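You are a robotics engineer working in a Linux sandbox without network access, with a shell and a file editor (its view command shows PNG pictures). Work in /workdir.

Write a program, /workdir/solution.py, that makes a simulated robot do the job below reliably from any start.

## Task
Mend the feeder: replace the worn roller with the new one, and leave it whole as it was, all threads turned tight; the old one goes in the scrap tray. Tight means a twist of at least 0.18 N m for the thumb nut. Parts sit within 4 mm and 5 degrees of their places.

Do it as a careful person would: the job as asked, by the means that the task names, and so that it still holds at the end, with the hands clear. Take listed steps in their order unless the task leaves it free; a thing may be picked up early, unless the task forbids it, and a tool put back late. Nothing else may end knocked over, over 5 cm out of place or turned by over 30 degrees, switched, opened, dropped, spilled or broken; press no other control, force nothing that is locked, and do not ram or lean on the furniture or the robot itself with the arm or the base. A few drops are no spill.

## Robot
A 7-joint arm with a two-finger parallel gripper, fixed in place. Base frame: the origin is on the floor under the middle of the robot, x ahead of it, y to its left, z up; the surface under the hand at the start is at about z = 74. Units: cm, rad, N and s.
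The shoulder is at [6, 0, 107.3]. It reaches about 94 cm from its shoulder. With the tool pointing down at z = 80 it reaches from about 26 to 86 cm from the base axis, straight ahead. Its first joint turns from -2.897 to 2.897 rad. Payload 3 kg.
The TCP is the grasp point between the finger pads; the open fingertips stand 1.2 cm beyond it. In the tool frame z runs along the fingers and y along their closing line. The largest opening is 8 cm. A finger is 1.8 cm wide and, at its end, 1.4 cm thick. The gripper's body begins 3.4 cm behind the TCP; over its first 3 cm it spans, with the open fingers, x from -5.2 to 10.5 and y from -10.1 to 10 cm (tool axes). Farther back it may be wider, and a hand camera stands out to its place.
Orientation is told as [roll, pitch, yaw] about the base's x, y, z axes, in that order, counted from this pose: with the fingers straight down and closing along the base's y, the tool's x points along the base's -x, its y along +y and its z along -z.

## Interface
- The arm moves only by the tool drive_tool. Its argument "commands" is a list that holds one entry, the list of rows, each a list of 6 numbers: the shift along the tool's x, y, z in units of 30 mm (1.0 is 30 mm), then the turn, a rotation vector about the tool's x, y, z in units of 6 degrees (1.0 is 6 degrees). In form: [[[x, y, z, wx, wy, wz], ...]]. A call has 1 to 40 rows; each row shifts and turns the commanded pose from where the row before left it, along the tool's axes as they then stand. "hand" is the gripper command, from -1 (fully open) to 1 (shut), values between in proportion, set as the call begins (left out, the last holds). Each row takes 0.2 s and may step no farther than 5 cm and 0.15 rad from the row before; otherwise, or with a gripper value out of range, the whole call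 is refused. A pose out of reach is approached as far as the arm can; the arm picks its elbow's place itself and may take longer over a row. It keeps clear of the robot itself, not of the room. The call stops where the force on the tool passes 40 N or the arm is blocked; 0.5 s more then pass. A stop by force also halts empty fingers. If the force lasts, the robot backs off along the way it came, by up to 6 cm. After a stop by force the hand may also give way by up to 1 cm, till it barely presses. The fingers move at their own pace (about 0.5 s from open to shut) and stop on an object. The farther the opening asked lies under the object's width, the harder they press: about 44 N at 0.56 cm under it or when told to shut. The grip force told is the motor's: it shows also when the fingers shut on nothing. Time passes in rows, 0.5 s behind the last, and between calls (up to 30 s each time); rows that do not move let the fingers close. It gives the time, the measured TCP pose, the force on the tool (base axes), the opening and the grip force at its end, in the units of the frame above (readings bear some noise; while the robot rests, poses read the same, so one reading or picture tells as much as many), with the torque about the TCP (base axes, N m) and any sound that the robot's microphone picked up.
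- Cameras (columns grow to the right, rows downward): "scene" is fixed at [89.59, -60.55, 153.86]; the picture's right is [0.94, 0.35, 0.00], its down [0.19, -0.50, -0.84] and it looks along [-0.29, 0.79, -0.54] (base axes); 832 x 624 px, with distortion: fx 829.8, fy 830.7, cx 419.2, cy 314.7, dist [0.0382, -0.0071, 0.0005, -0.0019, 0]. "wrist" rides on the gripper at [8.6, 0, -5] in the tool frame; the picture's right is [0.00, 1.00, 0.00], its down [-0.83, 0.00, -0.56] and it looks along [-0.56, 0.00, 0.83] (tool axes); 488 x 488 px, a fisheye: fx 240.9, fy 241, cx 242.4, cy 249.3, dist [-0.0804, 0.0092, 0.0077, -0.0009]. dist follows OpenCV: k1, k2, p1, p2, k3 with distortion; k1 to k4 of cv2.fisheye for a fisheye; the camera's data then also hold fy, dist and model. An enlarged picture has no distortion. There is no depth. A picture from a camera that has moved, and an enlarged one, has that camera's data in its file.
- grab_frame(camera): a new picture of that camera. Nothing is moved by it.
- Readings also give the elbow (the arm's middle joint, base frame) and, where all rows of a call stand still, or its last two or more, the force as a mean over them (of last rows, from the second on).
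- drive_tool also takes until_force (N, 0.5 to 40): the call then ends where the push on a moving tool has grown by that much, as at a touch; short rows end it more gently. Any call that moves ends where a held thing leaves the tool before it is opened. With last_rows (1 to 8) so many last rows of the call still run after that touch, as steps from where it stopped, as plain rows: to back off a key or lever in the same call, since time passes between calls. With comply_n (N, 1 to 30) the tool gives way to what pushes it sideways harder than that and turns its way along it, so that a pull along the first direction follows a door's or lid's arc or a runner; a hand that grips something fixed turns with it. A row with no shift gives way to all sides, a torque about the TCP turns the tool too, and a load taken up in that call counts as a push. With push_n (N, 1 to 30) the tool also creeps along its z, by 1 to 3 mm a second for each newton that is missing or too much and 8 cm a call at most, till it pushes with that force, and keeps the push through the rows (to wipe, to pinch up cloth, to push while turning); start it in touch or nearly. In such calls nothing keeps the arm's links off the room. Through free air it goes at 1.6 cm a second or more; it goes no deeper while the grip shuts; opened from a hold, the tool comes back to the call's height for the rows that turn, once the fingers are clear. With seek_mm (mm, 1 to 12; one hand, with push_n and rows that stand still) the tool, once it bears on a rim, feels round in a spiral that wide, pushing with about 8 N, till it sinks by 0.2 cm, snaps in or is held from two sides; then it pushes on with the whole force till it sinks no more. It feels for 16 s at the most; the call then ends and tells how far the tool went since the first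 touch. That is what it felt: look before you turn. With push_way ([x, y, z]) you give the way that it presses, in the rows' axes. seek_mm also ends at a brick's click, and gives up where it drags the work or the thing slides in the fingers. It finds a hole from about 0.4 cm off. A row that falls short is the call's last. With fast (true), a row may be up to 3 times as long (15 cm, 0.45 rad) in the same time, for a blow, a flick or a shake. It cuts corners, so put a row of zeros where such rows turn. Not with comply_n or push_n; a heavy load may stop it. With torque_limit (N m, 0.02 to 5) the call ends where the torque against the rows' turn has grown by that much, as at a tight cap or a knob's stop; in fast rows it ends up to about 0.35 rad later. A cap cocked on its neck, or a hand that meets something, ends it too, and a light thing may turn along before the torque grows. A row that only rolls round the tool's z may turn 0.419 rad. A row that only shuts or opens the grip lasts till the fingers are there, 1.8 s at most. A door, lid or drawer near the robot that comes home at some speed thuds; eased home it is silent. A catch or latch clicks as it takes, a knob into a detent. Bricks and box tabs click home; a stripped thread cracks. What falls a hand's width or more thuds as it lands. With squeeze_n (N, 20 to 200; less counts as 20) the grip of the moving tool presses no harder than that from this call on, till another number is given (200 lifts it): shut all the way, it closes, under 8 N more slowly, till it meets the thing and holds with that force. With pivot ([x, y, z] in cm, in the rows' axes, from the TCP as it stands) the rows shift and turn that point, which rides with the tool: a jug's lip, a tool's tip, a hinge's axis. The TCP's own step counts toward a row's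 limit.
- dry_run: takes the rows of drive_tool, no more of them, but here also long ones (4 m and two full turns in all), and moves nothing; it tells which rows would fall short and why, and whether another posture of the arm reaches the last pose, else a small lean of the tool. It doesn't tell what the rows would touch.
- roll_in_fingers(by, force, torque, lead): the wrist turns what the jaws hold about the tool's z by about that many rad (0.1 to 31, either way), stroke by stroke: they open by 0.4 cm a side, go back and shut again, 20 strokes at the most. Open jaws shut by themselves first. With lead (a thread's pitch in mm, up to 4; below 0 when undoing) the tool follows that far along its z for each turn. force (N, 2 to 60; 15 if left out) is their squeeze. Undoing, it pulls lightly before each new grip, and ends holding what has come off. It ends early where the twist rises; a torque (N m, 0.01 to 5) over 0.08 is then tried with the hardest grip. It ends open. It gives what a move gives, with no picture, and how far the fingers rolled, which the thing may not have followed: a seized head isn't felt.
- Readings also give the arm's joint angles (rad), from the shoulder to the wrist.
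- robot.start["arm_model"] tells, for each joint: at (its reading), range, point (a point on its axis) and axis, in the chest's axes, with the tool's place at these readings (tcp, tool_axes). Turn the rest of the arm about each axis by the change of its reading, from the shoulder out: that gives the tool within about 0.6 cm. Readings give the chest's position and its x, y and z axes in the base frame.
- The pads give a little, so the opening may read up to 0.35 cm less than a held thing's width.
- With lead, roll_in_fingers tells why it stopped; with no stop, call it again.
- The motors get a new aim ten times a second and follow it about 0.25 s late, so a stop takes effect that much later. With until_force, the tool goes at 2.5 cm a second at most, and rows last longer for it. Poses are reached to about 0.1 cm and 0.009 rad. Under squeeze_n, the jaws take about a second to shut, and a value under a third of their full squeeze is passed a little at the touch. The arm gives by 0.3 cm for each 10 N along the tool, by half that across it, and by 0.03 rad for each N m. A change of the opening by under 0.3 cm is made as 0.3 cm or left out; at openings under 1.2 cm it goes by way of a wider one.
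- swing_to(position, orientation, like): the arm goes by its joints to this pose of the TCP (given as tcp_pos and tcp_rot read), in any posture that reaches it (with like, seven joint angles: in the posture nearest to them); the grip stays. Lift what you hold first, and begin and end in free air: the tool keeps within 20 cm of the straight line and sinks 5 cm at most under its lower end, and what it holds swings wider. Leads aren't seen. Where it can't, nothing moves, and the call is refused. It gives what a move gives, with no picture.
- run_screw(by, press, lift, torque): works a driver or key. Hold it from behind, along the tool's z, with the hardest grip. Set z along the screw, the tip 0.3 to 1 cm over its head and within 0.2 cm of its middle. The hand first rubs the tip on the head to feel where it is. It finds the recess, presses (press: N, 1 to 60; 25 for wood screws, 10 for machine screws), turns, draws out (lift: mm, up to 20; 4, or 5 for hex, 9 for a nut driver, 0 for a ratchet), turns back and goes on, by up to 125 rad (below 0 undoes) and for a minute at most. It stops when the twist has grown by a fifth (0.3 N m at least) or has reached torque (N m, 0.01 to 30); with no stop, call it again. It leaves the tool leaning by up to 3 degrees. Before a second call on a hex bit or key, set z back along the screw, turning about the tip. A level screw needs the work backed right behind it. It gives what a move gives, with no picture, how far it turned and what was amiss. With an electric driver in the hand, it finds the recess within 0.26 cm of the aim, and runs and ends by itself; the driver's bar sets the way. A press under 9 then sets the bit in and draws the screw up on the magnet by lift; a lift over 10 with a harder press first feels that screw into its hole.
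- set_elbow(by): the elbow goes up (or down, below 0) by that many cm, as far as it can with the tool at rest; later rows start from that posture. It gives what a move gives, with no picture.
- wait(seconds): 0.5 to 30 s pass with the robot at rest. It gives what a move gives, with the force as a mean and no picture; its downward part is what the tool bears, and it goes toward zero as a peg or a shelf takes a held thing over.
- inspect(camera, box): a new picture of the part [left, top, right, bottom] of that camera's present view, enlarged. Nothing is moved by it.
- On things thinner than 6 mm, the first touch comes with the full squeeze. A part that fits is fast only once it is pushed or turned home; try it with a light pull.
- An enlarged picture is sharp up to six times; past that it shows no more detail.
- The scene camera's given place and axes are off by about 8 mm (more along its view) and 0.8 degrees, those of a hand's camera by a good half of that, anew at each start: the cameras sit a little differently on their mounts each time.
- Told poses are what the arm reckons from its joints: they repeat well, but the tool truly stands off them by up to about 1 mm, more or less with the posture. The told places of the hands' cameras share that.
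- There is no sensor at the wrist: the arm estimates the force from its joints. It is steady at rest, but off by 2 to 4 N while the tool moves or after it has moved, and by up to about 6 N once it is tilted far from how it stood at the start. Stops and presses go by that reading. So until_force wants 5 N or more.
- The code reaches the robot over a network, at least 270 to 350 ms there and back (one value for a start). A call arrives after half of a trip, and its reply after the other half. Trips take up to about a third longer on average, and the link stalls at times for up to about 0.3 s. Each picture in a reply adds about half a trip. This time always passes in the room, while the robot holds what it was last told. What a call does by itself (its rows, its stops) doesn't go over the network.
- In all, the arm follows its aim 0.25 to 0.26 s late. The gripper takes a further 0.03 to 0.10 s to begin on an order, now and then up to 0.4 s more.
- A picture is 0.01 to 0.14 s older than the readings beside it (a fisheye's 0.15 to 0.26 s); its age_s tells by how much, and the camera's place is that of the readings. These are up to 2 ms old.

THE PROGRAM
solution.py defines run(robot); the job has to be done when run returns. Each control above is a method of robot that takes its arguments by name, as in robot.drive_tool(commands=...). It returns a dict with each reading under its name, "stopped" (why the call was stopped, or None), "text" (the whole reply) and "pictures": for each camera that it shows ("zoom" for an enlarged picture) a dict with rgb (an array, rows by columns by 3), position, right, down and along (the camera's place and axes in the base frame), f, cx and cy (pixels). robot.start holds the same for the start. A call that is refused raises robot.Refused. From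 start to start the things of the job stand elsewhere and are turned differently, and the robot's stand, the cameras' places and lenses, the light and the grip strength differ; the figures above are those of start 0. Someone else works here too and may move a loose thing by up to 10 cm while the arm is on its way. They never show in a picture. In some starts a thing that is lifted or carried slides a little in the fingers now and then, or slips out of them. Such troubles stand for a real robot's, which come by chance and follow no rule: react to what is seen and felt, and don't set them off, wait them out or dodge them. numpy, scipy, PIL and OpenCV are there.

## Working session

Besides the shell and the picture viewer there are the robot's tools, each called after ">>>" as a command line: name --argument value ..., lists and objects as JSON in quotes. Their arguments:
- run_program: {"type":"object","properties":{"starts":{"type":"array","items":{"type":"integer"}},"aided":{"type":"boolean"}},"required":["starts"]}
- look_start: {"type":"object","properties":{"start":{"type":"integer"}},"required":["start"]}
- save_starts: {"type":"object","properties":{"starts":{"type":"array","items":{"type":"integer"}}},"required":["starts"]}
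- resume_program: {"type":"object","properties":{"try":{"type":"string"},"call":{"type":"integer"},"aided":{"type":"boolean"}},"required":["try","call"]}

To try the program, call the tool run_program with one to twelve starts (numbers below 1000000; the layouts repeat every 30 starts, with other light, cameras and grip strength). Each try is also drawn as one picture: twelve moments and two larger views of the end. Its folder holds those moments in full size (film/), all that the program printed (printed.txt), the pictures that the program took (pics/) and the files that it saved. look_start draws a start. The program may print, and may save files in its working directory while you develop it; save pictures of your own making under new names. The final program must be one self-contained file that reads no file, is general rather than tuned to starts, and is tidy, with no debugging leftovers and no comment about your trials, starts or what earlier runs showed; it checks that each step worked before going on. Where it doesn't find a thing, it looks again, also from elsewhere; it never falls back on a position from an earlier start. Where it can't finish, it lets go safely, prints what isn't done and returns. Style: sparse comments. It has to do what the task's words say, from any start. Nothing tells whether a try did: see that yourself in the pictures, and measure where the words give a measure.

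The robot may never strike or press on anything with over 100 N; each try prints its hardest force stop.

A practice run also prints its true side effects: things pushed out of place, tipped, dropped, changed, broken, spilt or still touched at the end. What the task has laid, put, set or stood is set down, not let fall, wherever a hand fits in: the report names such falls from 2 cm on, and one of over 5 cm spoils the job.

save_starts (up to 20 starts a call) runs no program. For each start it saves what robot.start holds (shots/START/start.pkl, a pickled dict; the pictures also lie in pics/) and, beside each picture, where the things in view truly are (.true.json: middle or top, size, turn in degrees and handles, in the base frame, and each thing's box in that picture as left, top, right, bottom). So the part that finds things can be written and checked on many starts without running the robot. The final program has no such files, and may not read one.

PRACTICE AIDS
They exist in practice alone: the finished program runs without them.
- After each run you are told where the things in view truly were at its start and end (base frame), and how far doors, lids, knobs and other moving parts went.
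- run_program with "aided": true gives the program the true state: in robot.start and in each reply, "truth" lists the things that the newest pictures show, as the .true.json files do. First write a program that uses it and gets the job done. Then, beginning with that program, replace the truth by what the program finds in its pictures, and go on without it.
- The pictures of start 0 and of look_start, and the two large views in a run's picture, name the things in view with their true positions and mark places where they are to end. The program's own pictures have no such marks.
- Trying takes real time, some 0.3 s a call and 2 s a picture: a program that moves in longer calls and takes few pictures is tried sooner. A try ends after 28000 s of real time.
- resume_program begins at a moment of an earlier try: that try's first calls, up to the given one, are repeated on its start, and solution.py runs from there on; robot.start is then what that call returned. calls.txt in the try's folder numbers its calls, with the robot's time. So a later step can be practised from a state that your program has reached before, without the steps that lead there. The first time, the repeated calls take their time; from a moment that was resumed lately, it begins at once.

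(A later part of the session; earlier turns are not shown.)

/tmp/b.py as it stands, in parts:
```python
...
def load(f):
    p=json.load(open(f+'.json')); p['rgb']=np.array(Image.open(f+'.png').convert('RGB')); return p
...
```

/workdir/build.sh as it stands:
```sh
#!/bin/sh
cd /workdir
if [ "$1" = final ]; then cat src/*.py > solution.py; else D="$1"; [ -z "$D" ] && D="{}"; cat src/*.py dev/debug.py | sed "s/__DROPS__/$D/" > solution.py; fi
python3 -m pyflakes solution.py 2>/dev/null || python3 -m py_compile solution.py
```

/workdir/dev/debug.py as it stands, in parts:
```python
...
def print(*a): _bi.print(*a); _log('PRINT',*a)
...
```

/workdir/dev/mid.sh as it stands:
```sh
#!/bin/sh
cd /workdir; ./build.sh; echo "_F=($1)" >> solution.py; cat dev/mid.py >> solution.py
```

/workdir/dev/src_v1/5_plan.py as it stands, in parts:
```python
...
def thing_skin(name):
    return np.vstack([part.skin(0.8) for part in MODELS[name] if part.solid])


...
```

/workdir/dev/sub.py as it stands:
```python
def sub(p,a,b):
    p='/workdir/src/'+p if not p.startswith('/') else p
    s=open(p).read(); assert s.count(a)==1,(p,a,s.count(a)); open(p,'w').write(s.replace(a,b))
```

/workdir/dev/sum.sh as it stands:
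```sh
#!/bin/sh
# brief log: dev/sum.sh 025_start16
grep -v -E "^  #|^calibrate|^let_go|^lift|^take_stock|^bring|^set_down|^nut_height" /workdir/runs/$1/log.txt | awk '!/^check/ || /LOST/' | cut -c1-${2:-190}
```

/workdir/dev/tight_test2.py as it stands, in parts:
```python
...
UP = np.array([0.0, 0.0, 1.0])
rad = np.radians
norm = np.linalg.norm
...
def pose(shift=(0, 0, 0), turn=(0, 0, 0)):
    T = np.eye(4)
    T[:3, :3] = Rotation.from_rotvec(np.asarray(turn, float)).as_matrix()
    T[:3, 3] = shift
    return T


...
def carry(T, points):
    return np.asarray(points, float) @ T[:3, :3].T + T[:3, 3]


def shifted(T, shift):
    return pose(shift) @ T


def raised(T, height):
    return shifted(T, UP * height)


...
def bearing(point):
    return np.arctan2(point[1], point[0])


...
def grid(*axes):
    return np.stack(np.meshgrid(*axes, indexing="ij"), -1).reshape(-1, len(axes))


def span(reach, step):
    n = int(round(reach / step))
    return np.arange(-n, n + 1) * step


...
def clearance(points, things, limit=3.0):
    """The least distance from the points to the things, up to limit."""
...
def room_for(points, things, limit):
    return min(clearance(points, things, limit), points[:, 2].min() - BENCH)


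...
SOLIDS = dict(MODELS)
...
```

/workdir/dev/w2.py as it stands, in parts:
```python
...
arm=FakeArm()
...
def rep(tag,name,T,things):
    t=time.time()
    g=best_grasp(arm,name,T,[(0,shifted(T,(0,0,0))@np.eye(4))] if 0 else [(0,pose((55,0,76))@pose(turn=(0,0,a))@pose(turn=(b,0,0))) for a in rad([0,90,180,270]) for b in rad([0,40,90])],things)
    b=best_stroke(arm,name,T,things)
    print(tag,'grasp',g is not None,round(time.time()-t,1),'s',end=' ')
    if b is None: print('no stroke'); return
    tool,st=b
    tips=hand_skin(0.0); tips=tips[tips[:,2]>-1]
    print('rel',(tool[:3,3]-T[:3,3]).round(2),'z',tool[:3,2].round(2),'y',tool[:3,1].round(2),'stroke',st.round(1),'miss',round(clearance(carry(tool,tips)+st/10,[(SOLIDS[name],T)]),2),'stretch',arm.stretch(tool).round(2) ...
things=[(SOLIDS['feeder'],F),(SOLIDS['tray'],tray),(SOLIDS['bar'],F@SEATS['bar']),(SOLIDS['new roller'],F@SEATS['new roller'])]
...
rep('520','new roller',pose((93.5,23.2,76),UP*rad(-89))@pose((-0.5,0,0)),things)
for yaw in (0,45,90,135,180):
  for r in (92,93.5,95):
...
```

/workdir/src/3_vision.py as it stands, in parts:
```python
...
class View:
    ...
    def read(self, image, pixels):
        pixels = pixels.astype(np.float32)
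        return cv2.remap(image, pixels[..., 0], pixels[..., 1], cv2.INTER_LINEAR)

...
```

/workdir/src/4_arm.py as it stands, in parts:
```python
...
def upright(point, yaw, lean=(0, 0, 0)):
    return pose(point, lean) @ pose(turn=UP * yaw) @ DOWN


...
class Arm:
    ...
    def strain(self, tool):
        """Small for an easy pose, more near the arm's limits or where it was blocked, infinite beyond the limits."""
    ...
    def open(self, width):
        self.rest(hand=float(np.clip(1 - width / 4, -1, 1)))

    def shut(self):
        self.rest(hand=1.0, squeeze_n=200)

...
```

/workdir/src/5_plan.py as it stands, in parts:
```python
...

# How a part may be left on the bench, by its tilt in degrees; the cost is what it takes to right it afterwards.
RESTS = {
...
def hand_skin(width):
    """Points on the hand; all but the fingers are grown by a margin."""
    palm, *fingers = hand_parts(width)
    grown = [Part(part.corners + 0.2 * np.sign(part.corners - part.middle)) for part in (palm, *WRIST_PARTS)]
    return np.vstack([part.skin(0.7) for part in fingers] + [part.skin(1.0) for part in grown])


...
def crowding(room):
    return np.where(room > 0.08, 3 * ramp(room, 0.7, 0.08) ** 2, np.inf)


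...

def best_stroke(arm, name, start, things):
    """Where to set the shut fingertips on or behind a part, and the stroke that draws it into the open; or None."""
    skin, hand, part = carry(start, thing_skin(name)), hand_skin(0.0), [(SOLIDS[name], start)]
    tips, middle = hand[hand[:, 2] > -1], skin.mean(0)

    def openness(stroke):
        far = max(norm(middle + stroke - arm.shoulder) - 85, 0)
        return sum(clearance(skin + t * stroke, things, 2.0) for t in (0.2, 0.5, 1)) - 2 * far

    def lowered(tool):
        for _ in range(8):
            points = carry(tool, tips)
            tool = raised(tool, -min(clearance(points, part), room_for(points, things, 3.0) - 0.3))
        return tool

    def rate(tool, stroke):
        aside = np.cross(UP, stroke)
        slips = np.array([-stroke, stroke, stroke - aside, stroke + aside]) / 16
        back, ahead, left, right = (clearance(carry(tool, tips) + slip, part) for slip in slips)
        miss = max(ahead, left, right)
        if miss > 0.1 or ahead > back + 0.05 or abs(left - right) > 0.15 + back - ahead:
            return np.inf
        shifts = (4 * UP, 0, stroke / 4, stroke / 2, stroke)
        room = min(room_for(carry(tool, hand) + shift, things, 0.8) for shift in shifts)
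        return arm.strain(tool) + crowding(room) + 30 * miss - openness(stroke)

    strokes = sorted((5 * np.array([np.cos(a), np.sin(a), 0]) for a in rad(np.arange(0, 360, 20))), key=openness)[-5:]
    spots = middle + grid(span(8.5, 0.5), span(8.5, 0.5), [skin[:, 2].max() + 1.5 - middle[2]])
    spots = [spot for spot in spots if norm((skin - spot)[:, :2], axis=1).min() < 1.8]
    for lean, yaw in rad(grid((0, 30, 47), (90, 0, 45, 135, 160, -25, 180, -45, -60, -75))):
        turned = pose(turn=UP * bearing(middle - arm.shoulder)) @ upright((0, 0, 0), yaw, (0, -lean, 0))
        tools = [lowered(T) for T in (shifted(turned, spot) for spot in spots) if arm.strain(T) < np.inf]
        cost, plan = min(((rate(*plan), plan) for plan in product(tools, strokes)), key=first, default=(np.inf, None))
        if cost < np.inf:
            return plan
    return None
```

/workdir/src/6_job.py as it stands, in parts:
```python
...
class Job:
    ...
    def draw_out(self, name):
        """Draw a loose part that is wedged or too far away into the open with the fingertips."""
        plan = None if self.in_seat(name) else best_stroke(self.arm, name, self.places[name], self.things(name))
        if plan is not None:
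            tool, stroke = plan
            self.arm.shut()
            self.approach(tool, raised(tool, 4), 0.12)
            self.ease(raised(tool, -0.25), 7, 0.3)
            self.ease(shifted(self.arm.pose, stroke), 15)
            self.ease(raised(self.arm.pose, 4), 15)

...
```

```bash
cd /workdir && sh dev/sum.sh 075_start602 | cut -c1-200 | head -40; grep -A8 "^draw_out" runs/075_start602/log.txt | cut -c1-240 | head -40
```

```text
mid calib 0.830644152595372 [57.65 50.53 74.  ]
search tray [21.6   4.01  0.  ] x[-0.96 -0.29 -0.  ] z[-0. -0.  1.] TRUE [21.55  3.96  1.7 ] yaw 17 tilt 0 z [74.0, 77.5]
search cradle [-24.11   4.28  -0.  ] x[-0.99  0.17 -0.  ] z[-0. -0.  1.] TRUE [-23.77   4.35   1.8 ] yaw -9 tilt 0 z [74.0, 77.6]
suspects nut [[ 12.76  -4.01   1.83] [-46.29 -44.03   3.89]] 0.6s TRUE [12.78 -3.95  1.8 ] yaw -132 tilt 132 z [73.7, 77.8]
locate nut #35 [12.8  -3.96  1.72] x[-0.67 -0.2  -0.72] z[ 0.65  0.32 -0.69] ev 0.77 of 18 3.9s TRUE [12.78 -3.95  1.8 ] yaw -132 tilt 132 z [73.7, 77.8]
search nut [12.8  -3.96  1.72] x[-0.67 -0.2  -0.72] z[ 0.65  0.32 -0.69] TRUE [12.78 -3.95  1.8 ] yaw -132 tilt 132 z [73.7, 77.8]
scrap
refit new roller
refit bar
screw_on
refit nut
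pick nut
plan nut None 1.1s
draw_out nut
lose nut
PRINT Trying to screw the thumb nut on tight: the hand cannot get at the nut.
suspects nut [[13.16 -5.88  1.82] [ 6.65 -1.15  4.  ]] 0.6s TRUE [13.06 -6.07  1.5 ] yaw 148 tilt 90 z [73.3, 77.8]
locate nut #117 [13.1  -6.05  1.55] x[ 0.08 -0.05 -1.  ] z[ 0.53  0.85 -0.  ] ev 0.88 of 20 4.5s TRUE [13.06 -6.07  1.5 ] yaw 148 tilt 90 z [73.3, 77.8]
search nut [13.1  -6.05  1.55] x[ 0.08 -0.05 -1.  ] z[ 0.53  0.85 -0.  ] TRUE [13.06 -6.07  1.5 ] yaw 148 tilt 90 z [73.3, 77.8]
screw_on
refit nut
pick nut
plan nut None 0.5s
draw_out nut
lose nut
PRINT Trying to screw the thumb nut on tight: the hand cannot get at the nut.
suspects nut [[12.05 -8.29  1.6 ]] 0.7s TRUE [12.14 -8.27  0.9 ] yaw 121 tilt 0 z [74.0, 75.8]
locate nut #142 [12.15 -8.29  0.9 ] x[ 0.99  0.12 -0.02] z[ 0.02 -0.02  1.  ] ev 0.95 of 20 4.3s TRUE [12.14 -8.27  0.9 ] yaw 121 tilt 0 z [74.0, 75.8]
search nut [12.15 -8.29  0.9 ] x[ 0.99  0.12 -0.02] z[ 0.02 -0.02  1.  ] TRUE [12.14 -8.27  0.9 ] yaw 121 tilt 0 z [74.0, 75.8]
screw_on
refit nut
pick nut
plan nut cost 0.0 at [0.  0.  0.5] z [ 0. -0. -1.] open 5.5 tool [12.16 -8.3   1.4 ] lean 2 w -0.15 0.2s
plan nut cost 0.0 at [0.  0.  0.5] z [ 0. -0. -1.] open 5.5 tool [12.13 -8.25  1.4 ] lean 2 w -0.15 0.2s
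feel nut share 0.85 best 0.85 of 1 tool-in-thing [-0.02 -0.05  0.55] z[-0.01 -0.   -1.  ] at [12.11 -8.22  2.46] x[ 0.37 -0.93 -0.02] z[ 0.02 -0.01  1.  ]
feel nut share 0.76 best 0.76 of 1 tool-in-thing [-0.13 -0.02  0.58] z[-0.03  0.   -1.  ] at [ 8.91 -0.12 11.67] x[ 0.49 -0.87  0.02] z[-0.01  0.02  1.  ]
feel nut share 0.83 best 0.83 of 1 tool-in-thing [-0.13 -0.04  0.55] z[-0.03  0.   -1.  ] at [ 8.81 -0.04  9.97] x[ 0.51 -0.86 -0.01] z[ 0. -0.  1.]
tighten 0.39
withdraw
PRINT The feeder is mended.
draw_out nut
  #92 t1131.5 drive 4 {'hand': 1.0} -> [ 0.05 -8.   26.03] lean 0 w 1.64 F[-0.4, -2.1, 1.1] Mz 0.14 w0.0 g25.6 J[ 0.9  0.3 -0.1  1.8  0.   1.  -2.4]  
  #93 t1134.2 drive 9  -> [12.47 -4.31  8.1 ] lean 0 w 0.82 F[-0.9, 0.5, 1.0] Mz 0.13 w0.0 g24.5 J[ 0.8  0.8 -0.3  1.6  0.3  0.8 -1.7]  
  #94 t1135.3 drive 1  -> [12.54 -4.25  8.1 ] lean 0 w 0.83 F[-1.3, 0.8, 1.0] Mz 0.14 w0.0 g25.0 J[ 0.8  0.8 -0.3  1.6  0.3  0.8 -1.7]  
  #95 t1139.5 drive 15 {'until_force': 7} -> [12.58 -4.18  4.34] lean 0 w 0.83 F[-0.5, -2.4, 2.7] Mz 0.11 w0.0 g25.2 J[ 0.8  0.9 -0.2  1.6  0.3  0.7 -1.7] stopped in row 15: the force on the tool changed by as much  
  #96 t1142.9 drive 13 {'until_force': 15} -> [13.78 -8.98  4.35] lean 0 w 0.86 F[-2.2, -1.4, 2.2] Mz 0.24 w0.0 g25.6 J[ 0.8  0.7 -0.2  1.8  0.3  0.6 -1.8]  
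  #97 t1146.0 drive 11 {'until_force': 15} -> [13.78 -9.02  8.31] lean 0 w 0.86 F[-0.9, -0.1, 0.6] Mz 0.11 w0.0 g24.8 J[ 0.8  0.7 -0.3  1.8  0.2  0.7 -1.8]  
lose nut
PRINT Trying to screw the thumb nut on tight: the hand cannot get at the nut.
--
draw_out nut
  #118 t1195.8 drive 4 {'hand': 1.0} -> [10.16 -5.92 12.8 ] lean 0 w -2.14 F[0.2, -0.7, 0.2] Mz 0.18 w0.0 g20.0 J[ 1.1  0.7 -0.6  1.7  0.5  0.9  1.1]  
  #119 t1201.5 drive 24  -> [12.85 -6.39  8.26] lean 0 w 0.84 F[-0.3, -2.2, 0.2] Mz 0.13 w0.0 g19.0 J[ 0.6  0.7 -0.   1.7  0.   0.7 -1.6]  
  #120 t1202.6 drive 1  -> [12.77 -6.32  8.21] lean 0 w 0.83 F[-0.8, -2.2, 1.1] Mz 0.09 w0.0 g19.7 J[ 0.6  0.7 -0.   1.7  0.   0.7 -1.6]  
  #121 t1206.8 drive 15 {'until_force': 7} -> [12.84 -6.31  4.38] lean 0 w 0.83 F[-1.0, -0.9, 0.9] Mz 0.06 w0.0 g19.2 J[ 0.6  0.8 -0.   1.7  0.   0.7 -1.6] stopped in row 15: the force on the tool changed by as much  
  #122 t1210.4 drive 13 {'until_force': 15} -> [ 12.41 -11.31   4.36] lean 0 w 0.84 F[-1.4, -0.3, 0.1] Mz 0.07 w0.0 g19.1 J[ 0.6  0.7 -0.   1.9  0.   0.6 -1.6]  
  #123 t1213.2 drive 10 {'until_force': 15} -> [ 12.38 -11.3    8.34] lean 0 w 0.84 F[-0.6, -1.6, -1.2] Mz 0.13 w0.0 g19.3 J[ 0.6  0.6 -0.   1.9 -0.   0.6 -1.6]  
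lose nut
PRINT Trying to screw the thumb nut on tight: the hand cannot get at the nut.
```

```bash
cd /workdir && sh dev/mid.sh "71.5,-5,-90"
```

```text
(no output)
```

>>> resume_program --try "059_start520" --call 246 --aided true

```text
start 520: the program ran to its end; ended at 1188 s after 180 calls; force stops 0; side effects: none; picture: runs/076_start520/film.png
truly, at the start (base frame, cm): new roller middle [88.0, 24.8, 76.0], turned -85.0 degrees; pressure bar middle [71.5, -5.0, 82.5], turned -90.0 degrees; thumb nut middle [71.5, -13.8, 83.2], turned -90.0 degrees; worn roller middle [71.5, -5.5, 78.5], turned -90.0 degrees; scrap tray top [76.0, -31.8, 74.4], turned -78.0 degrees; roller cradle middle [62.9, 11.4, 75.8], turned -100.0 degrees
truly, at the end (base frame, cm): new roller middle [93.5, 23.2, 76.0], turned -89.0 degrees; pressure bar middle [50.5, 1.1, 75.6], turned -90.0 degrees; thumb nut middle [58.4, -14.0, 74.9], turned -105.0 degrees; worn roller middle [76.2, -31.8, 76.4], turned -78.0 degrees; scrap tray top [75.9, -31.7, 74.4], turned -78.0 degrees; roller cradle middle [62.9, 11.4, 75.8], turned -100.0 degrees; leaflet middle [97.3, -5.8, 87.3], turned -88.0 degrees
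Trying to fit the new roller: the hand cannot get at the new roller.
Trying to fit the new roller: the hand cannot get at the new roller.
Trying to fit the new roller: the hand cannot get at the new roller.
Trying to fit the new roller: the hand cannot get at the new roller.
Trying to fit the new roller: the hand cannot get at the new roller.
Trying to fit the new roller: the hand cannot get at the new roller.
Not done: fit the new roller; put the pressure bar back; screw the thumb nut on tight.
```

```bash
cd /workdir && sh dev/sum.sh 076_start520 | cut -c1-200 | head -50; grep -A8 "^draw_out" runs/076_start520/log.txt | cut -c1-240 | head -40
```

```text
mid calib 0.8050528280505284 [71.61 -4.89 74.  ]
search tray [26.82  4.64 -0.  ] x[-0.98 -0.2   0.  ] z[ 0. -0.  1.] TRUE [26.82  4.23  1.7 ] yaw 12 tilt 0 z [74.0, 77.5]
search cradle [-16.39  -8.58  -0.  ] x[-0.98  0.18  0.  ] z[ 0. -0.  1.] TRUE [-16.31  -8.68   1.8 ] yaw -10 tilt 0 z [74.0, 77.6]
suspects new roller [[-28.32  21.16   3.13]] 0.3s TRUE [-28.04  21.95   2.  ] yaw 1 tilt 159 z [73.4, 78.6]
locate new roller #36 [-28.61  22.07   1.99] x[ 1.    0.02 -0.  ] z[-0.    0.14  0.99] ev 0.9 of 20 4.2s TRUE [-28.04  21.95   2.  ] yaw 1 tilt 159 z [73.4, 78.6]
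search new roller [-28.61  22.07   1.99] x[ 1.    0.02 -0.  ] z[-0.    0.14  0.99] TRUE [-28.04  21.95   2.  ] yaw 1 tilt 159 z [73.4, 78.6]
suspects nut [[  8.92 -13.06   1.63] [  6.04   3.68   5.6 ]] 0.8s TRUE [  9.08 -13.23   0.9 ] yaw -15 tilt 0 z [74.0, 75.8]
locate nut #44 [  9.   -13.04   0.9 ] x[-0.78  0.62  0.02] z[ 0.01 -0.02  1.  ] ev 0.96 of 18 5.2s TRUE [  9.08 -13.23   0.9 ] yaw -15 tilt 0 z [74.0, 75.8]
search nut [  9.   -13.04   0.9 ] x[-0.78  0.62  0.02] z[ 0.01 -0.02  1.  ] TRUE [  9.08 -13.23   0.9 ] yaw -15 tilt 0 z [74.0, 75.8]
scrap
refit new roller
pick new roller
plan new roller None 0.5s
draw_out new roller
lose new roller
PRINT Trying to fit the new roller: the hand cannot get at the new roller.
suspects new roller [[-28.29  21.16   3.16]] 0.4s TRUE [-28.04  21.95   2.  ] yaw 1 tilt 159 z [73.4, 78.6]
locate new roller #97 [-28.62  22.02   2.03] x[1.   0.02 0.  ] z[ 0.   -0.33  0.94] ev 0.89 of 22 4.9s TRUE [-28.04  21.95   2.  ] yaw 1 tilt 159 z [73.4, 78.6]
search new roller [-28.62  22.02   2.03] x[1.   0.02 0.  ] z[ 0.   -0.33  0.94] TRUE [-28.04  21.95   2.  ] yaw 1 tilt 159 z [73.4, 78.6]
refit new roller
pick new roller
plan new roller None 0.4s
draw_out new roller
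lose new roller
PRINT Trying to fit the new roller: the hand cannot get at the new roller.
suspects new roller [[-28.33  21.16   3.11]] 0.4s TRUE [-28.04  21.95   2.  ] yaw 1 tilt 159 z [73.4, 78.6]
locate new roller #117 [-28.61  22.03   2.07] x[1.   0.02 0.  ] z[-0.01  0.41  0.91] ev 0.89 of 22 4.3s TRUE [-28.04  21.95   2.  ] yaw 1 tilt 159 z [73.4, 78.6]
search new roller [-28.61  22.03   2.07] x[1.   0.02 0.  ] z[-0.01  0.41  0.91] TRUE [-28.04  21.95   2.  ] yaw 1 tilt 159 z [73.4, 78.6]
refit new roller
pick new roller
plan new roller None 0.4s
draw_out new roller
lose new roller
PRINT Trying to fit the new roller: the hand cannot get at the new roller.
suspects new roller [[-28.27  21.12   3.16]] 0.4s TRUE [-28.04  21.95   2.  ] yaw 1 tilt 159 z [73.4, 78.6]
locate new roller #137 [-28.62  22.02   2.04] x[ 1.    0.02 -0.  ] z[-0.01  0.43  0.9 ] ev 0.89 of 22 4.7s TRUE [-28.04  21.95   2.  ] yaw 1 tilt 159 z [73.4, 78.6]
search new roller [-28.62  22.02   2.04] x[ 1.    0.02 -0.  ] z[-0.01  0.43  0.9 ] TRUE [-28.04  21.95   2.  ] yaw 1 tilt 159 z [73.4, 78.6]
refit new roller
pick new roller
plan new roller None 0.4s
draw_out new roller
lose new roller
PRINT Trying to fit the new roller: the hand cannot get at the new roller.
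suspects new roller [[-28.24  21.11   3.18]] 0.3s TRUE [-28.04  21.95   2.  ] yaw 1 tilt 159 z [73.4, 78.6]
locate new roller #157 [-28.61  22.03   2.08] x[1.   0.02 0.01] z[-0.01  0.26  0.97] ev 0.87 of 22 4.4s TRUE [-28.04  21.95   2.  ] yaw 1 tilt 159 z [73.4, 78.6]
search new roller [-28.61  22.03   2.08] x[1.   0.02 0.01] z[-0.01  0.26  0.97] TRUE [-28.04  21.95   2.  ] yaw 1 tilt 159 z [73.4, 78.6]
refit new roller
pick new roller
plan new roller None 0.4s
draw_out new roller
draw_out new roller
lose new roller
PRINT Trying to fit the new roller: the hand cannot get at the new roller.
take_stock
  #79 t907.1 drive 4 {'hand': -1.0} -> [ 0.04 -8.01 25.94] lean 0 w 1.65 F[-0.5, -0.4, 1.3] Mz -0.2 w7.96 g0.0 J[-0.2  0.2  0.1  2.  -0.   0.9 -2.4]  
  #80 t912.0 drive 20  -> [-3.99 -5.01 36.9 ] lean 0 w -0.77 F[-0.4, 0.1, 0.9] Mz -0.29 w7.96 g0.1 J[-0.   0.2  0.   1.8 -0.   1.2 -0. ]  
  #81 pic wrist
  #82 t915.6 drive 11  -> [-18.06  -4.99  28.05] lean 0 w -1.85 F[0.4, -0.2, 1.8] Mz -0.24 w7.96 g0.1 J[ 0.2  0.3  0.   1.9 -0.   1.   1.1]  
  #83 pic wrist
--
draw_out new roller
lose new roller
PRINT Trying to fit the new roller: the hand cannot get at the new roller.
take_stock
  #98 t962.3 drive 4 {'hand': -1.0} -> [-27.6    8.17  14.19] lean 0 w -2.13 F[0.0, 0.0, 0.3] Mz -0.22 w7.96 g0.1 J[ 0.6  1.  -0.4  1.1  0.4  1.1  1.2]  
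  #99 t966.0 drive 14  -> [-4.01 -5.01 37.01] lean 0 w -0.77 F[0.3, -0.9, 0.0] Mz -0.31 w7.96 g0.1 J[ 0.5  0.2 -0.5  1.8  0.1  1.2 -0.1]  
  #100 t967.9 swing   -> [-3.96 -5.02 37.02] lean 0 w -0.77 F[0.3, 0.2, -0.7] Mz -0.17 w7.96 g0.1 J[ 0.   0.1 -0.   1.8 -0.   1.2 -0. ]  
  #101 pic wrist
  #102 t971.5 drive 11  -> [-18.12  -5.06  28.05] lean 0 w -1.85 F[1.5, -0.2, 0.9] Mz -0.2 w7.96 g0.1 J[0.2 0.3 0.  1.9 0.  1.  1.1]  
--
draw_out new roller
lose new roller
PRINT Trying to fit the new roller: the hand cannot get at the new roller.
take_stock
  #118 t1017.6 drive 4 {'hand': -1.0} -> [-27.7    8.2   14.09] lean 0 w -2.13 F[-0.4, 0.7, 0.4] Mz -0.28 w7.96 g0.0 J[ 0.6  1.  -0.5  1.1  0.4  1.1  1.2]  
  #119 t1021.3 drive 14  -> [-3.9  -4.88 36.8 ] lean 1 w -0.76 F[1.2, 0.7, 1.4] Mz -0.21 w7.96 g0.0 J[ 0.5  0.2 -0.5  1.8  0.1  1.2 -0.1]  
  #120 t1023.2 swing   -> [-3.9  -4.87 36.83] lean 1 w -0.77 F[-0.1, 1.6, 0.5] Mz -0.26 w7.96 g0.1 J[-0.   0.2 -0.   1.8  0.   1.2 -0. ]  
  #121 pic wrist
  #122 t1026.8 drive 11  -> [-17.95  -5.05  27.96] lean 0 w -1.85 F[-0.1, -0.6, 0.0] Mz -0.25 w7.96 g0.1 J[ 0.2  0.3  0.   1.9 -0.   1.   1.1]  
--
draw_out new roller
lose new roller
PRINT Trying to fit the new roller: the hand cannot get at the new roller.
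take_stock
  #138 t1074.0 drive 4 {'hand': -1.0} -> [-27.62   8.21  14.08] lean 0 w -2.13 F[-1.0, 0.5, 1.6] Mz -0.24 w7.96 g0.0 J[ 0.6  1.  -0.5  1.1  0.4  1.1  1.2]  
  #139 t1077.7 drive 14  -> [-4.08 -5.02 36.93] lean 0 w -0.77 F[0.8, 1.4, 0.0] Mz -0.34 w7.96 g0.1 J[ 0.5  0.2 -0.5  1.8  0.1  1.2 -0.1]  
  #140 t1079.6 swing   -> [-4.06 -5.05 36.91] lean 0 w -0.77 F[-0.4, 0.3, -0.1] Mz -0.23 w7.96 g0.1 J[-0.   0.2 -0.   1.8 -0.   1.2 -0. ]  
  #141 pic wrist
  #142 t1083.2 drive 11  -> [-18.05  -5.03  28.01] lean 0 w -1.85 F[-0.3, 0.9, 1.2] Mz -0.21 w7.96 g0.0 J[ 0.2  0.3  0.   1.9 -0.   1.   1.1]  
--
```

```bash
cd /workdir && python3 - <<'E'
s=open('src/5_plan.py').read()
i=s.index('def best_stroke')
s=s[:i]+'''def best_stroke(arm, name, start, things):
    """The opening, the tool's pose and the stroke with which a fingertip draws a part into the open; or None."""
    skin, part = carry(start, thing_skin(name)), [(SOLIDS[name], start)]
    middle = skin.mean(0)

    def openness(stroke):
        far = max(norm(middle + stroke - arm.shoulder) - 85, 0)
        return sum(clearance(skin + t * stroke, things, 2.0) for t in (0.2, 0.5, 1)) - 2 * far

    def lowered(tool):
        for _ in range(8):
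            points = carry(tool, tips)
            tool = raised(tool, -min(clearance(points, part), room_for(points, things, 3.0) - 0.5))
        return tool

    def rate(tool, stroke):
        aside = np.cross(UP, stroke)
        slips = np.array([-stroke, stroke, stroke - aside, stroke + aside]) / 16
        back, ahead, left, right = (clearance(carry(tool, tips) + slip, part) for slip in slips)
        miss = max(ahead, left, right)
        if miss > 0.1 or ahead > back + 0.05 or abs(left - right) > 0.15 + back - ahead:
            return np.inf
        shifts = (4 * UP, 0, stroke / 4, stroke / 2, stroke)
        room = min(room_for(carry(tool, hand) + shift, things, 0.8) for shift in shifts)
        return arm.strain(tool) + crowding(room) + 30 * miss - openness(stroke)

    strokes = sorted((5 * np.array([np.cos(a), np.sin(a), 0]) for a in rad(np.arange(0, 360, 20))), key=openness)[-5:]
    spots = middle + grid(span(8.5, 0.5), span(8.5, 0.5), [skin[:, 2].max() + 1.5 - middle[2]])
    spots = [spot for spot in spots if norm((skin - spot)[:, :2], axis=1).min() < 1.8]
    for (width, lean), yaw in product(STROKE_LEANS, (90, 60, 120, 30, 150, 0, 180, -30, -60)):
        hand = hand_skin(width)
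        tips = hand[hand[:, 2] > -1]
        turned = pose(turn=UP * bearing(middle - arm.shoulder)) @ upright((0, 0, 0), rad(yaw), (0, -rad(lean), 0))
        turned = turned @ pose((0, np.sign(yaw) * width / 2, 0))
        tools = [lowered(T) for T in (shifted(turned, spot) for spot in spots) if arm.strain(T) < np.inf]
        cost, plan = min(((rate(*plan), plan) for plan in product(tools, strokes)), key=first, default=(np.inf, None))
        if cost < np.inf:
            return width, *plan
    return None


'''
s=s.replace('''# How a part may be left on the bench''','''# The openings and leans in degrees for stroking a part; the outer one of two open fingers reaches farthest.
STROKE_LEANS = [(0.0, 0), (8.0, 10), (8.0, 17), (8.0, 23), (0.0, 30), (0.0, 47)]

# How a part may be left on the bench''')
open('src/5_plan.py','w').write(s)
exec(open('dev/sub.py').read())
sub('6_job.py','''            tool, stroke = plan
            self.arm.shut()
''','''            width, tool, stroke = plan
            self.arm.open(width)
''')
s=open('dev/w2.py').read()
s=s.replace('tool,st=b','w,tool,st=b').replace('hand_skin(0.0)','hand_skin(w)').replace("print('rel'","print('w',w,'rel'")
s=s.replace("for yaw in (0,45","""for run in ('074_start610','076_start520'):
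    d=pickle.load(open(f'runs/{run}/v081.pkl','rb')); P=d['places']
    T=P['feeder']@(pose((-30.65,22.31,2.06),UP*np.arctan2(0.32,-0.95)) if '610' in run else pose((-28.61,22.03,2.03),UP*0.02))
    rep(run,'new roller',T,[(SOLIDS[k],v) for k,v in P.items()])
for yaw in (0,45""")
open('dev/w2.py','w').write(s)
E
timeout 550 python3 dev/w2.py
```

```text
602 grasp True 1.3 s w 0.0 rel [-0.5   0.02  2.67] z [-0.  0. -1.] y [-0.83 -0.56  0.  ] stroke [-2.5 -4.3  0. ] miss -0.12 stretch 60.98 room 0.29
602 flipped grasp False 1.7 s w 0.0 rel [-0.42 -0.01  2.4 ] z [-0.  0. -1.] y [-0.83 -0.56  0.  ] stroke [-2.5 -4.3  0. ] miss 0.01 stretch 61.07 room 0.28
610 grasp False 1.2 s w 8.0 rel [-5.3  -5.58  1.36] z [ 0.28  0.08 -0.96] y [-0.92 -0.28 -0.29] stroke [-4.7  1.7  0. ] miss -0.1 stretch 71.65 room 0.73
520 grasp False 1.5 s w 8.0 rel [-5.21 -5.55  1.46] z [ 0.28  0.07 -0.96] y [-0.93 -0.24 -0.29] stroke [-4.7  1.7  0. ] miss 0.09 stretch 70.93 room 0.82
074_start610 grasp False 3.2 s w 8.0 rel [-5.26 -2.49  1.56] z [ 0.37  0.11 -0.92] y [-0.91  0.25 -0.34] stroke [-4.7  1.7  0. ] miss 0.1 stretch 71.2 room 0.6
076_start520 grasp False 1.7 s w 8.0 rel [-5.21 -5.55  1.45] z [ 0.28  0.07 -0.96] y [-0.93 -0.24 -0.29] stroke [-4.7  1.7  0. ] miss 0.1 stretch 71.03 room 0.48
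r92 y0 grasp True 1.1 s w 8.0 rel [-10.2   -3.91   0.62] z [ 0.17  0.05 -0.98] y [-0.94 -0.3  -0.17] stroke [-4.7 -1.7  0. ] miss 0.1 stretch 68.31 room 0.6
r93.5 y0 grasp True 0.9 s w 8.0 rel [-10.2   -3.89   0.62] z [ 0.17  0.05 -0.98] y [-0.94 -0.3  -0.17] stroke [-4.7 -1.7  0. ] miss 0.09 stretch 69.72 room 0.6
r95 y0 grasp False 0.7 s w 8.0 rel [-10.21  -3.87   0.62] z [ 0.17  0.05 -0.98] y [-0.94 -0.3  -0.17] stroke [-4.7 -1.7  0. ] miss 0.09 stretch 71.13 room 0.6
r92 y45 grasp True 0.9 s w 8.0 rel [-7.72 -6.29  0.69] z [ 0.16  0.06 -0.98] y [-0.93 -0.31 -0.17] stroke [-4.7 -1.7  0. ] miss 0.08 stretch 69.98 room 0.67
r93.5 y45 grasp False 0.7 s w 8.0 rel [-7.72 -6.27  0.69] z [ 0.16  0.05 -0.98] y [-0.94 -0.31 -0.17] stroke [-4.7 -1.7  0. ] miss 0.08 stretch 71.4 room 0.67
r95 y45 grasp False 3.7 s w 0.0 rel [-2.48 -5.54  1.78] z [ 0.7   0.23 -0.68] y [-0.06 -0.93 -0.37] stroke [-4.7  1.7  0. ] miss 0.07 stretch 71.66 room 0.49
r92 y90 grasp False 1.2 s w 8.0 rel [-6.44  2.32  1.55] z [ 0.28  0.09 -0.96] y [-0.91 -0.31 -0.29] stroke [-2.5 -4.3  0. ] miss 0.08 stretch 71.78 room 0.92
r93.5 y90 grasp False 4.5 s no stroke
r95 y90 grasp False 2.2 s no stroke
r92 y135 grasp True 1.1 s w 8.0 rel [-8.7   1.27  1.71] z [ 0.16  0.06 -0.98] y [-0.93 -0.31 -0.17] stroke [-4.7 -1.7  0. ] miss -0.2 stretch 71.21 room 1.69
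r93.5 y135 grasp True 0.8 s w 8.0 rel [-10.7    0.79   1.67] z [ 0.16  0.05 -0.98] y [-0.94 -0.31 -0.17] stroke [-4.7 -1.7  0. ] miss 0.07 stretch 70.58 room 1.65
r95 y135 grasp False 0.6 s w 8.0 rel [-10.71   0.31   1.67] z [ 0.17  0.05 -0.98] y [-0.94 -0.3  -0.17] stroke [-4.7 -1.7  0. ] miss 0.16 stretch 71.8 room 1.65
r92 y180 grasp True 1.4 s w 8.0 rel [-9.29 -3.53  1.57] z [ 0.17  0.05 -0.98] y [-0.94 -0.31 -0.17] stroke [-4.7 -1.7  0. ] miss -0.3 stretch 69.11 room 1.55
r93.5 y180 grasp True 1.2 s w 8.0 rel [-9.3  -3.51  1.56] z [ 0.17  0.05 -0.98] y [-0.94 -0.3  -0.17] stroke [-4.7 -1.7  0. ] miss -0.3 stretch 70.53 room 1.54
r95 y180 grasp True 0.9 s w 8.0 rel [-10.8   -4.5    1.67] z [ 0.17  0.05 -0.98] y [-0.94 -0.3  -0.17] stroke [-4.7  1.7  0. ] miss 0.01 stretch 70.22 room 1.65
```

```bash
cd /workdir && python3 - <<'E'
exec(open('dev/sub.py').read())
sub('5_plan.py','''        cost, plan = min(((rate(*plan), plan) for plan in product(tools, strokes)), key=first, default=(np.inf, None))
        if cost < np.inf:
            return width, *plan
    return None
''','''        best = min([best, *[(rate(*plan), (width, *plan)) for plan in product(tools, strokes)]], key=first)
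        if best[1] is not None and lean == 0:
            break
    return best[1]
''')
sub('5_plan.py','''    for (width, lean), yaw in''','''    best = (np.inf, None)
    for (width, lean), yaw in''')
E
timeout 550 python3 dev/w2.py
```

```text
602 grasp True 1.4 s w 0.0 rel [-0.5   0.02  2.67] z [-0.  0. -1.] y [-0.83 -0.56  0.  ] stroke [-2.5 -4.3  0. ] miss -0.12 stretch 60.98 room 0.29
602 flipped grasp False 1.8 s w 0.0 rel [-0.42 -0.01  2.4 ] z [-0.  0. -1.] y [-0.83 -0.56  0.  ] stroke [-2.5 -4.3  0. ] miss 0.01 stretch 61.07 room 0.28
610 grasp False 8.1 s w 8.0 rel [-5.27 -2.98  1.52] z [ 0.37  0.11 -0.92] y [-0.91  0.25 -0.34] stroke [-4.7  1.7  0. ] miss 0.12 stretch 70.89 room 0.5
520 grasp False 11.3 s w 8.0 rel [-5.21 -5.55  1.46] z [ 0.28  0.07 -0.96] y [-0.93 -0.24 -0.29] stroke [-4.7  1.7  0. ] miss 0.09 stretch 70.93 room 0.82
074_start610 grasp False 10.4 s w 8.0 rel [-5.26 -2.49  1.56] z [ 0.37  0.11 -0.92] y [-0.91  0.25 -0.34] stroke [-4.7  1.7  0. ] miss 0.1 stretch 71.2 room 0.6
076_start520 grasp False 14.8 s w 8.0 rel [-5.21 -5.55  1.45] z [ 0.28  0.07 -0.96] y [-0.93 -0.24 -0.29] stroke [-4.7  1.7  0. ] miss 0.1 stretch 71.03 room 0.48
r92 y0 grasp True 19.5 s w 0.0 rel [-4.45 -2.19  1.76] z [ 0.48  0.15 -0.87] y [-0.31  0.95  0.  ] stroke [-3.8 -3.2  0. ] miss -0.1 stretch 69.44 room 2
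r93.5 y0 grasp True 12.2 s w 0.0 rel [-4.95 -1.19  1.79] z [ 0.48  0.15 -0.87] y [-0.3   0.95  0.  ] stroke [-5.  0.  0.] miss -0.01 stretch 70.65 room 1.95
r95 y0 grasp False 6.3 s w 0.0 rel [-6.45 -2.69  0.9 ] z [ 0.48  0.15 -0.87] y [-0.83 -0.26 -0.5 ] stroke [-4.7 -1.7  0. ] miss 0.18 stretch 70.42 room 0.7
r92 y45 grasp True 15.2 s w 0.0 rel [-1.98 -6.04  1.16] z [ 0.47  0.16 -0.87] y [0.55 0.71 0.43] stroke [-4.7  1.7  0. ] miss -0.33 stretch 70.86 room 1.09
r93.5 y45 grasp False 7.8 s w 8.0 rel [-7.72 -6.27  0.69] z [ 0.16  0.05 -0.98] y [-0.94 -0.31 -0.17] stroke [-4.7 -1.7  0. ] miss 0.08 stretch 71.4 room 0.67
r95 y45 grasp False 4.4 s w 0.0 rel [-2.48 -5.54  1.78] z [ 0.7   0.23 -0.68] y [-0.06 -0.93 -0.37] stroke [-4.7  1.7  0. ] miss 0.07 stretch 71.66 room 0.49
r92 y90 grasp False 9.6 s w 8.0 rel [-4.19  0.13  1.56] z [ 0.37  0.13 -0.92] y [-0.59 -0.73 -0.34] stroke [-4.7 -1.7  0. ] miss 0.09 stretch 71.73 room 0.54
r93.5 y90 grasp False 4.7 s no stroke
r95 y90 grasp False 2.3 s no stroke
r92 y135 grasp True 25.4 s w 8.0 rel [-8.74  4.86  1.13] z [ 0.28  0.09 -0.96] y [-0.94  0.21 -0.25] stroke [-5.  0.  0.] miss -0.36 stretch 70.7 room 0.58
r93.5 y135 grasp True 14.8 s w 8.0 rel [-9.23  2.88  1.17] z [ 0.28  0.09 -0.96] y [-0.94  0.22 -0.25] stroke [-4.7  1.7  0. ] miss -0.33 stretch 70.87 room 0.62
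r95 y135 grasp False 8.2 s w 8.0 rel [-10.6    2.34   1.13] z [ 0.28  0.09 -0.96] y [-0.91 -0.29 -0.29] stroke [-3.8 -3.2  0. ] miss 0.04 stretch 70.8 room 0.5
r92 y180 grasp True 31.5 s w 8.0 rel [-9.29 -3.53  1.57] z [ 0.17  0.05 -0.98] y [-0.94 -0.31 -0.17] stroke [-4.7 -1.7  0. ] miss -0.3 stretch 69.11 room 1.55
r93.5 y180 grasp True 22.5 s w 8.0 rel [-9.31 -0.42  1.28] z [ 0.28  0.09 -0.96] y [-0.94  0.22 -0.25] stroke [-4.7 -1.7  0. ] miss -0.31 stretch 69.63 room 0.73
r95 y180 grasp True 14.4 s w 8.0 rel [-9.31 -0.4   1.3 ] z [ 0.28  0.09 -0.96] y [-0.94  0.23 -0.25] stroke [-4.7 -1.7  0. ] miss -0.3 stretch 71.03 room 0.75
```

```bash
cd /workdir && sh dev/mid.sh "71.5,-5,-90"
```

```text
(no output)
```

>>> resume_program --try "059_start520" --call 246 --aided true

```text
start 520: the program ran to its end; ended at 1531 s after 290 calls; force stops 0; side effects: none; picture: runs/077_start520/film.png
truly, at the start (base frame, cm): new roller middle [88.0, 24.8, 76.0], turned -85.0 degrees; pressure bar middle [71.5, -5.0, 82.5], turned -90.0 degrees; thumb nut middle [71.5, -13.8, 83.2], turned -90.0 degrees; worn roller middle [71.5, -5.5, 78.5], turned -90.0 degrees; scrap tray top [76.0, -31.8, 74.4], turned -78.0 degrees; roller cradle middle [62.9, 11.4, 75.8], turned -100.0 degrees
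truly, at the end (base frame, cm): new roller middle [71.5, -5.4, 78.5], turned -90.0 degrees; pressure bar middle [71.5, -4.9, 82.5], turned -90.0 degrees; thumb nut middle [71.5, -13.8, 83.2], turned -134.0 degrees; worn roller middle [76.2, -31.8, 76.4], turned -78.0 degrees; scrap tray top [75.9, -31.7, 74.4], turned -78.0 degrees; roller cradle middle [62.9, 11.4, 75.8], turned -100.0 degrees; leaflet middle [97.3, -5.8, 87.3], turned -88.0 degrees
Trying to fit the new roller: the hand cannot get at the new roller.
Trying to fit the new roller: the hand cannot get at the new roller.
Trying to fit the new roller: the hand cannot get at the new roller.
The feeder is mended.
```

>>> resume_program --try "067_start610" --call 258 --aided true

```text
start 610: the program ran to its end; ended at 1520 s after 303 calls; force stops 1, the hardest at 40 N; side effects: none; picture: runs/078_start610/film.png
truly, at the start (base frame, cm): new roller middle [88.0, 24.8, 76.0], turned -85.0 degrees; pressure bar middle [71.5, -5.0, 82.5], turned -90.0 degrees; thumb nut middle [71.5, -13.8, 83.2], turned -90.0 degrees; worn roller middle [71.5, -5.5, 78.5], turned -90.0 degrees; scrap tray top [76.0, -31.7, 74.4], turned -78.0 degrees
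truly, at the end (base frame, cm): new roller middle [71.5, -5.5, 78.5], turned -90.0 degrees; pressure bar middle [71.5, -4.9, 82.5], turned -90.0 degrees; thumb nut middle [71.5, -13.8, 83.2], turned -124.0 degrees; worn roller middle [76.3, -31.9, 76.4], turned -78.0 degrees; scrap tray top [76.0, -31.7, 74.4], turned -78.0 degrees; roller cradle middle [62.9, 11.4, 75.8], turned -100.0 degrees; leaflet middle [97.3, -5.8, 87.3], turned -88.0 degrees
Trying to fit the new roller: the hand cannot get at the new roller.
Trying to fit the new roller: the hand cannot get at the new roller.
The feeder is mended.
```

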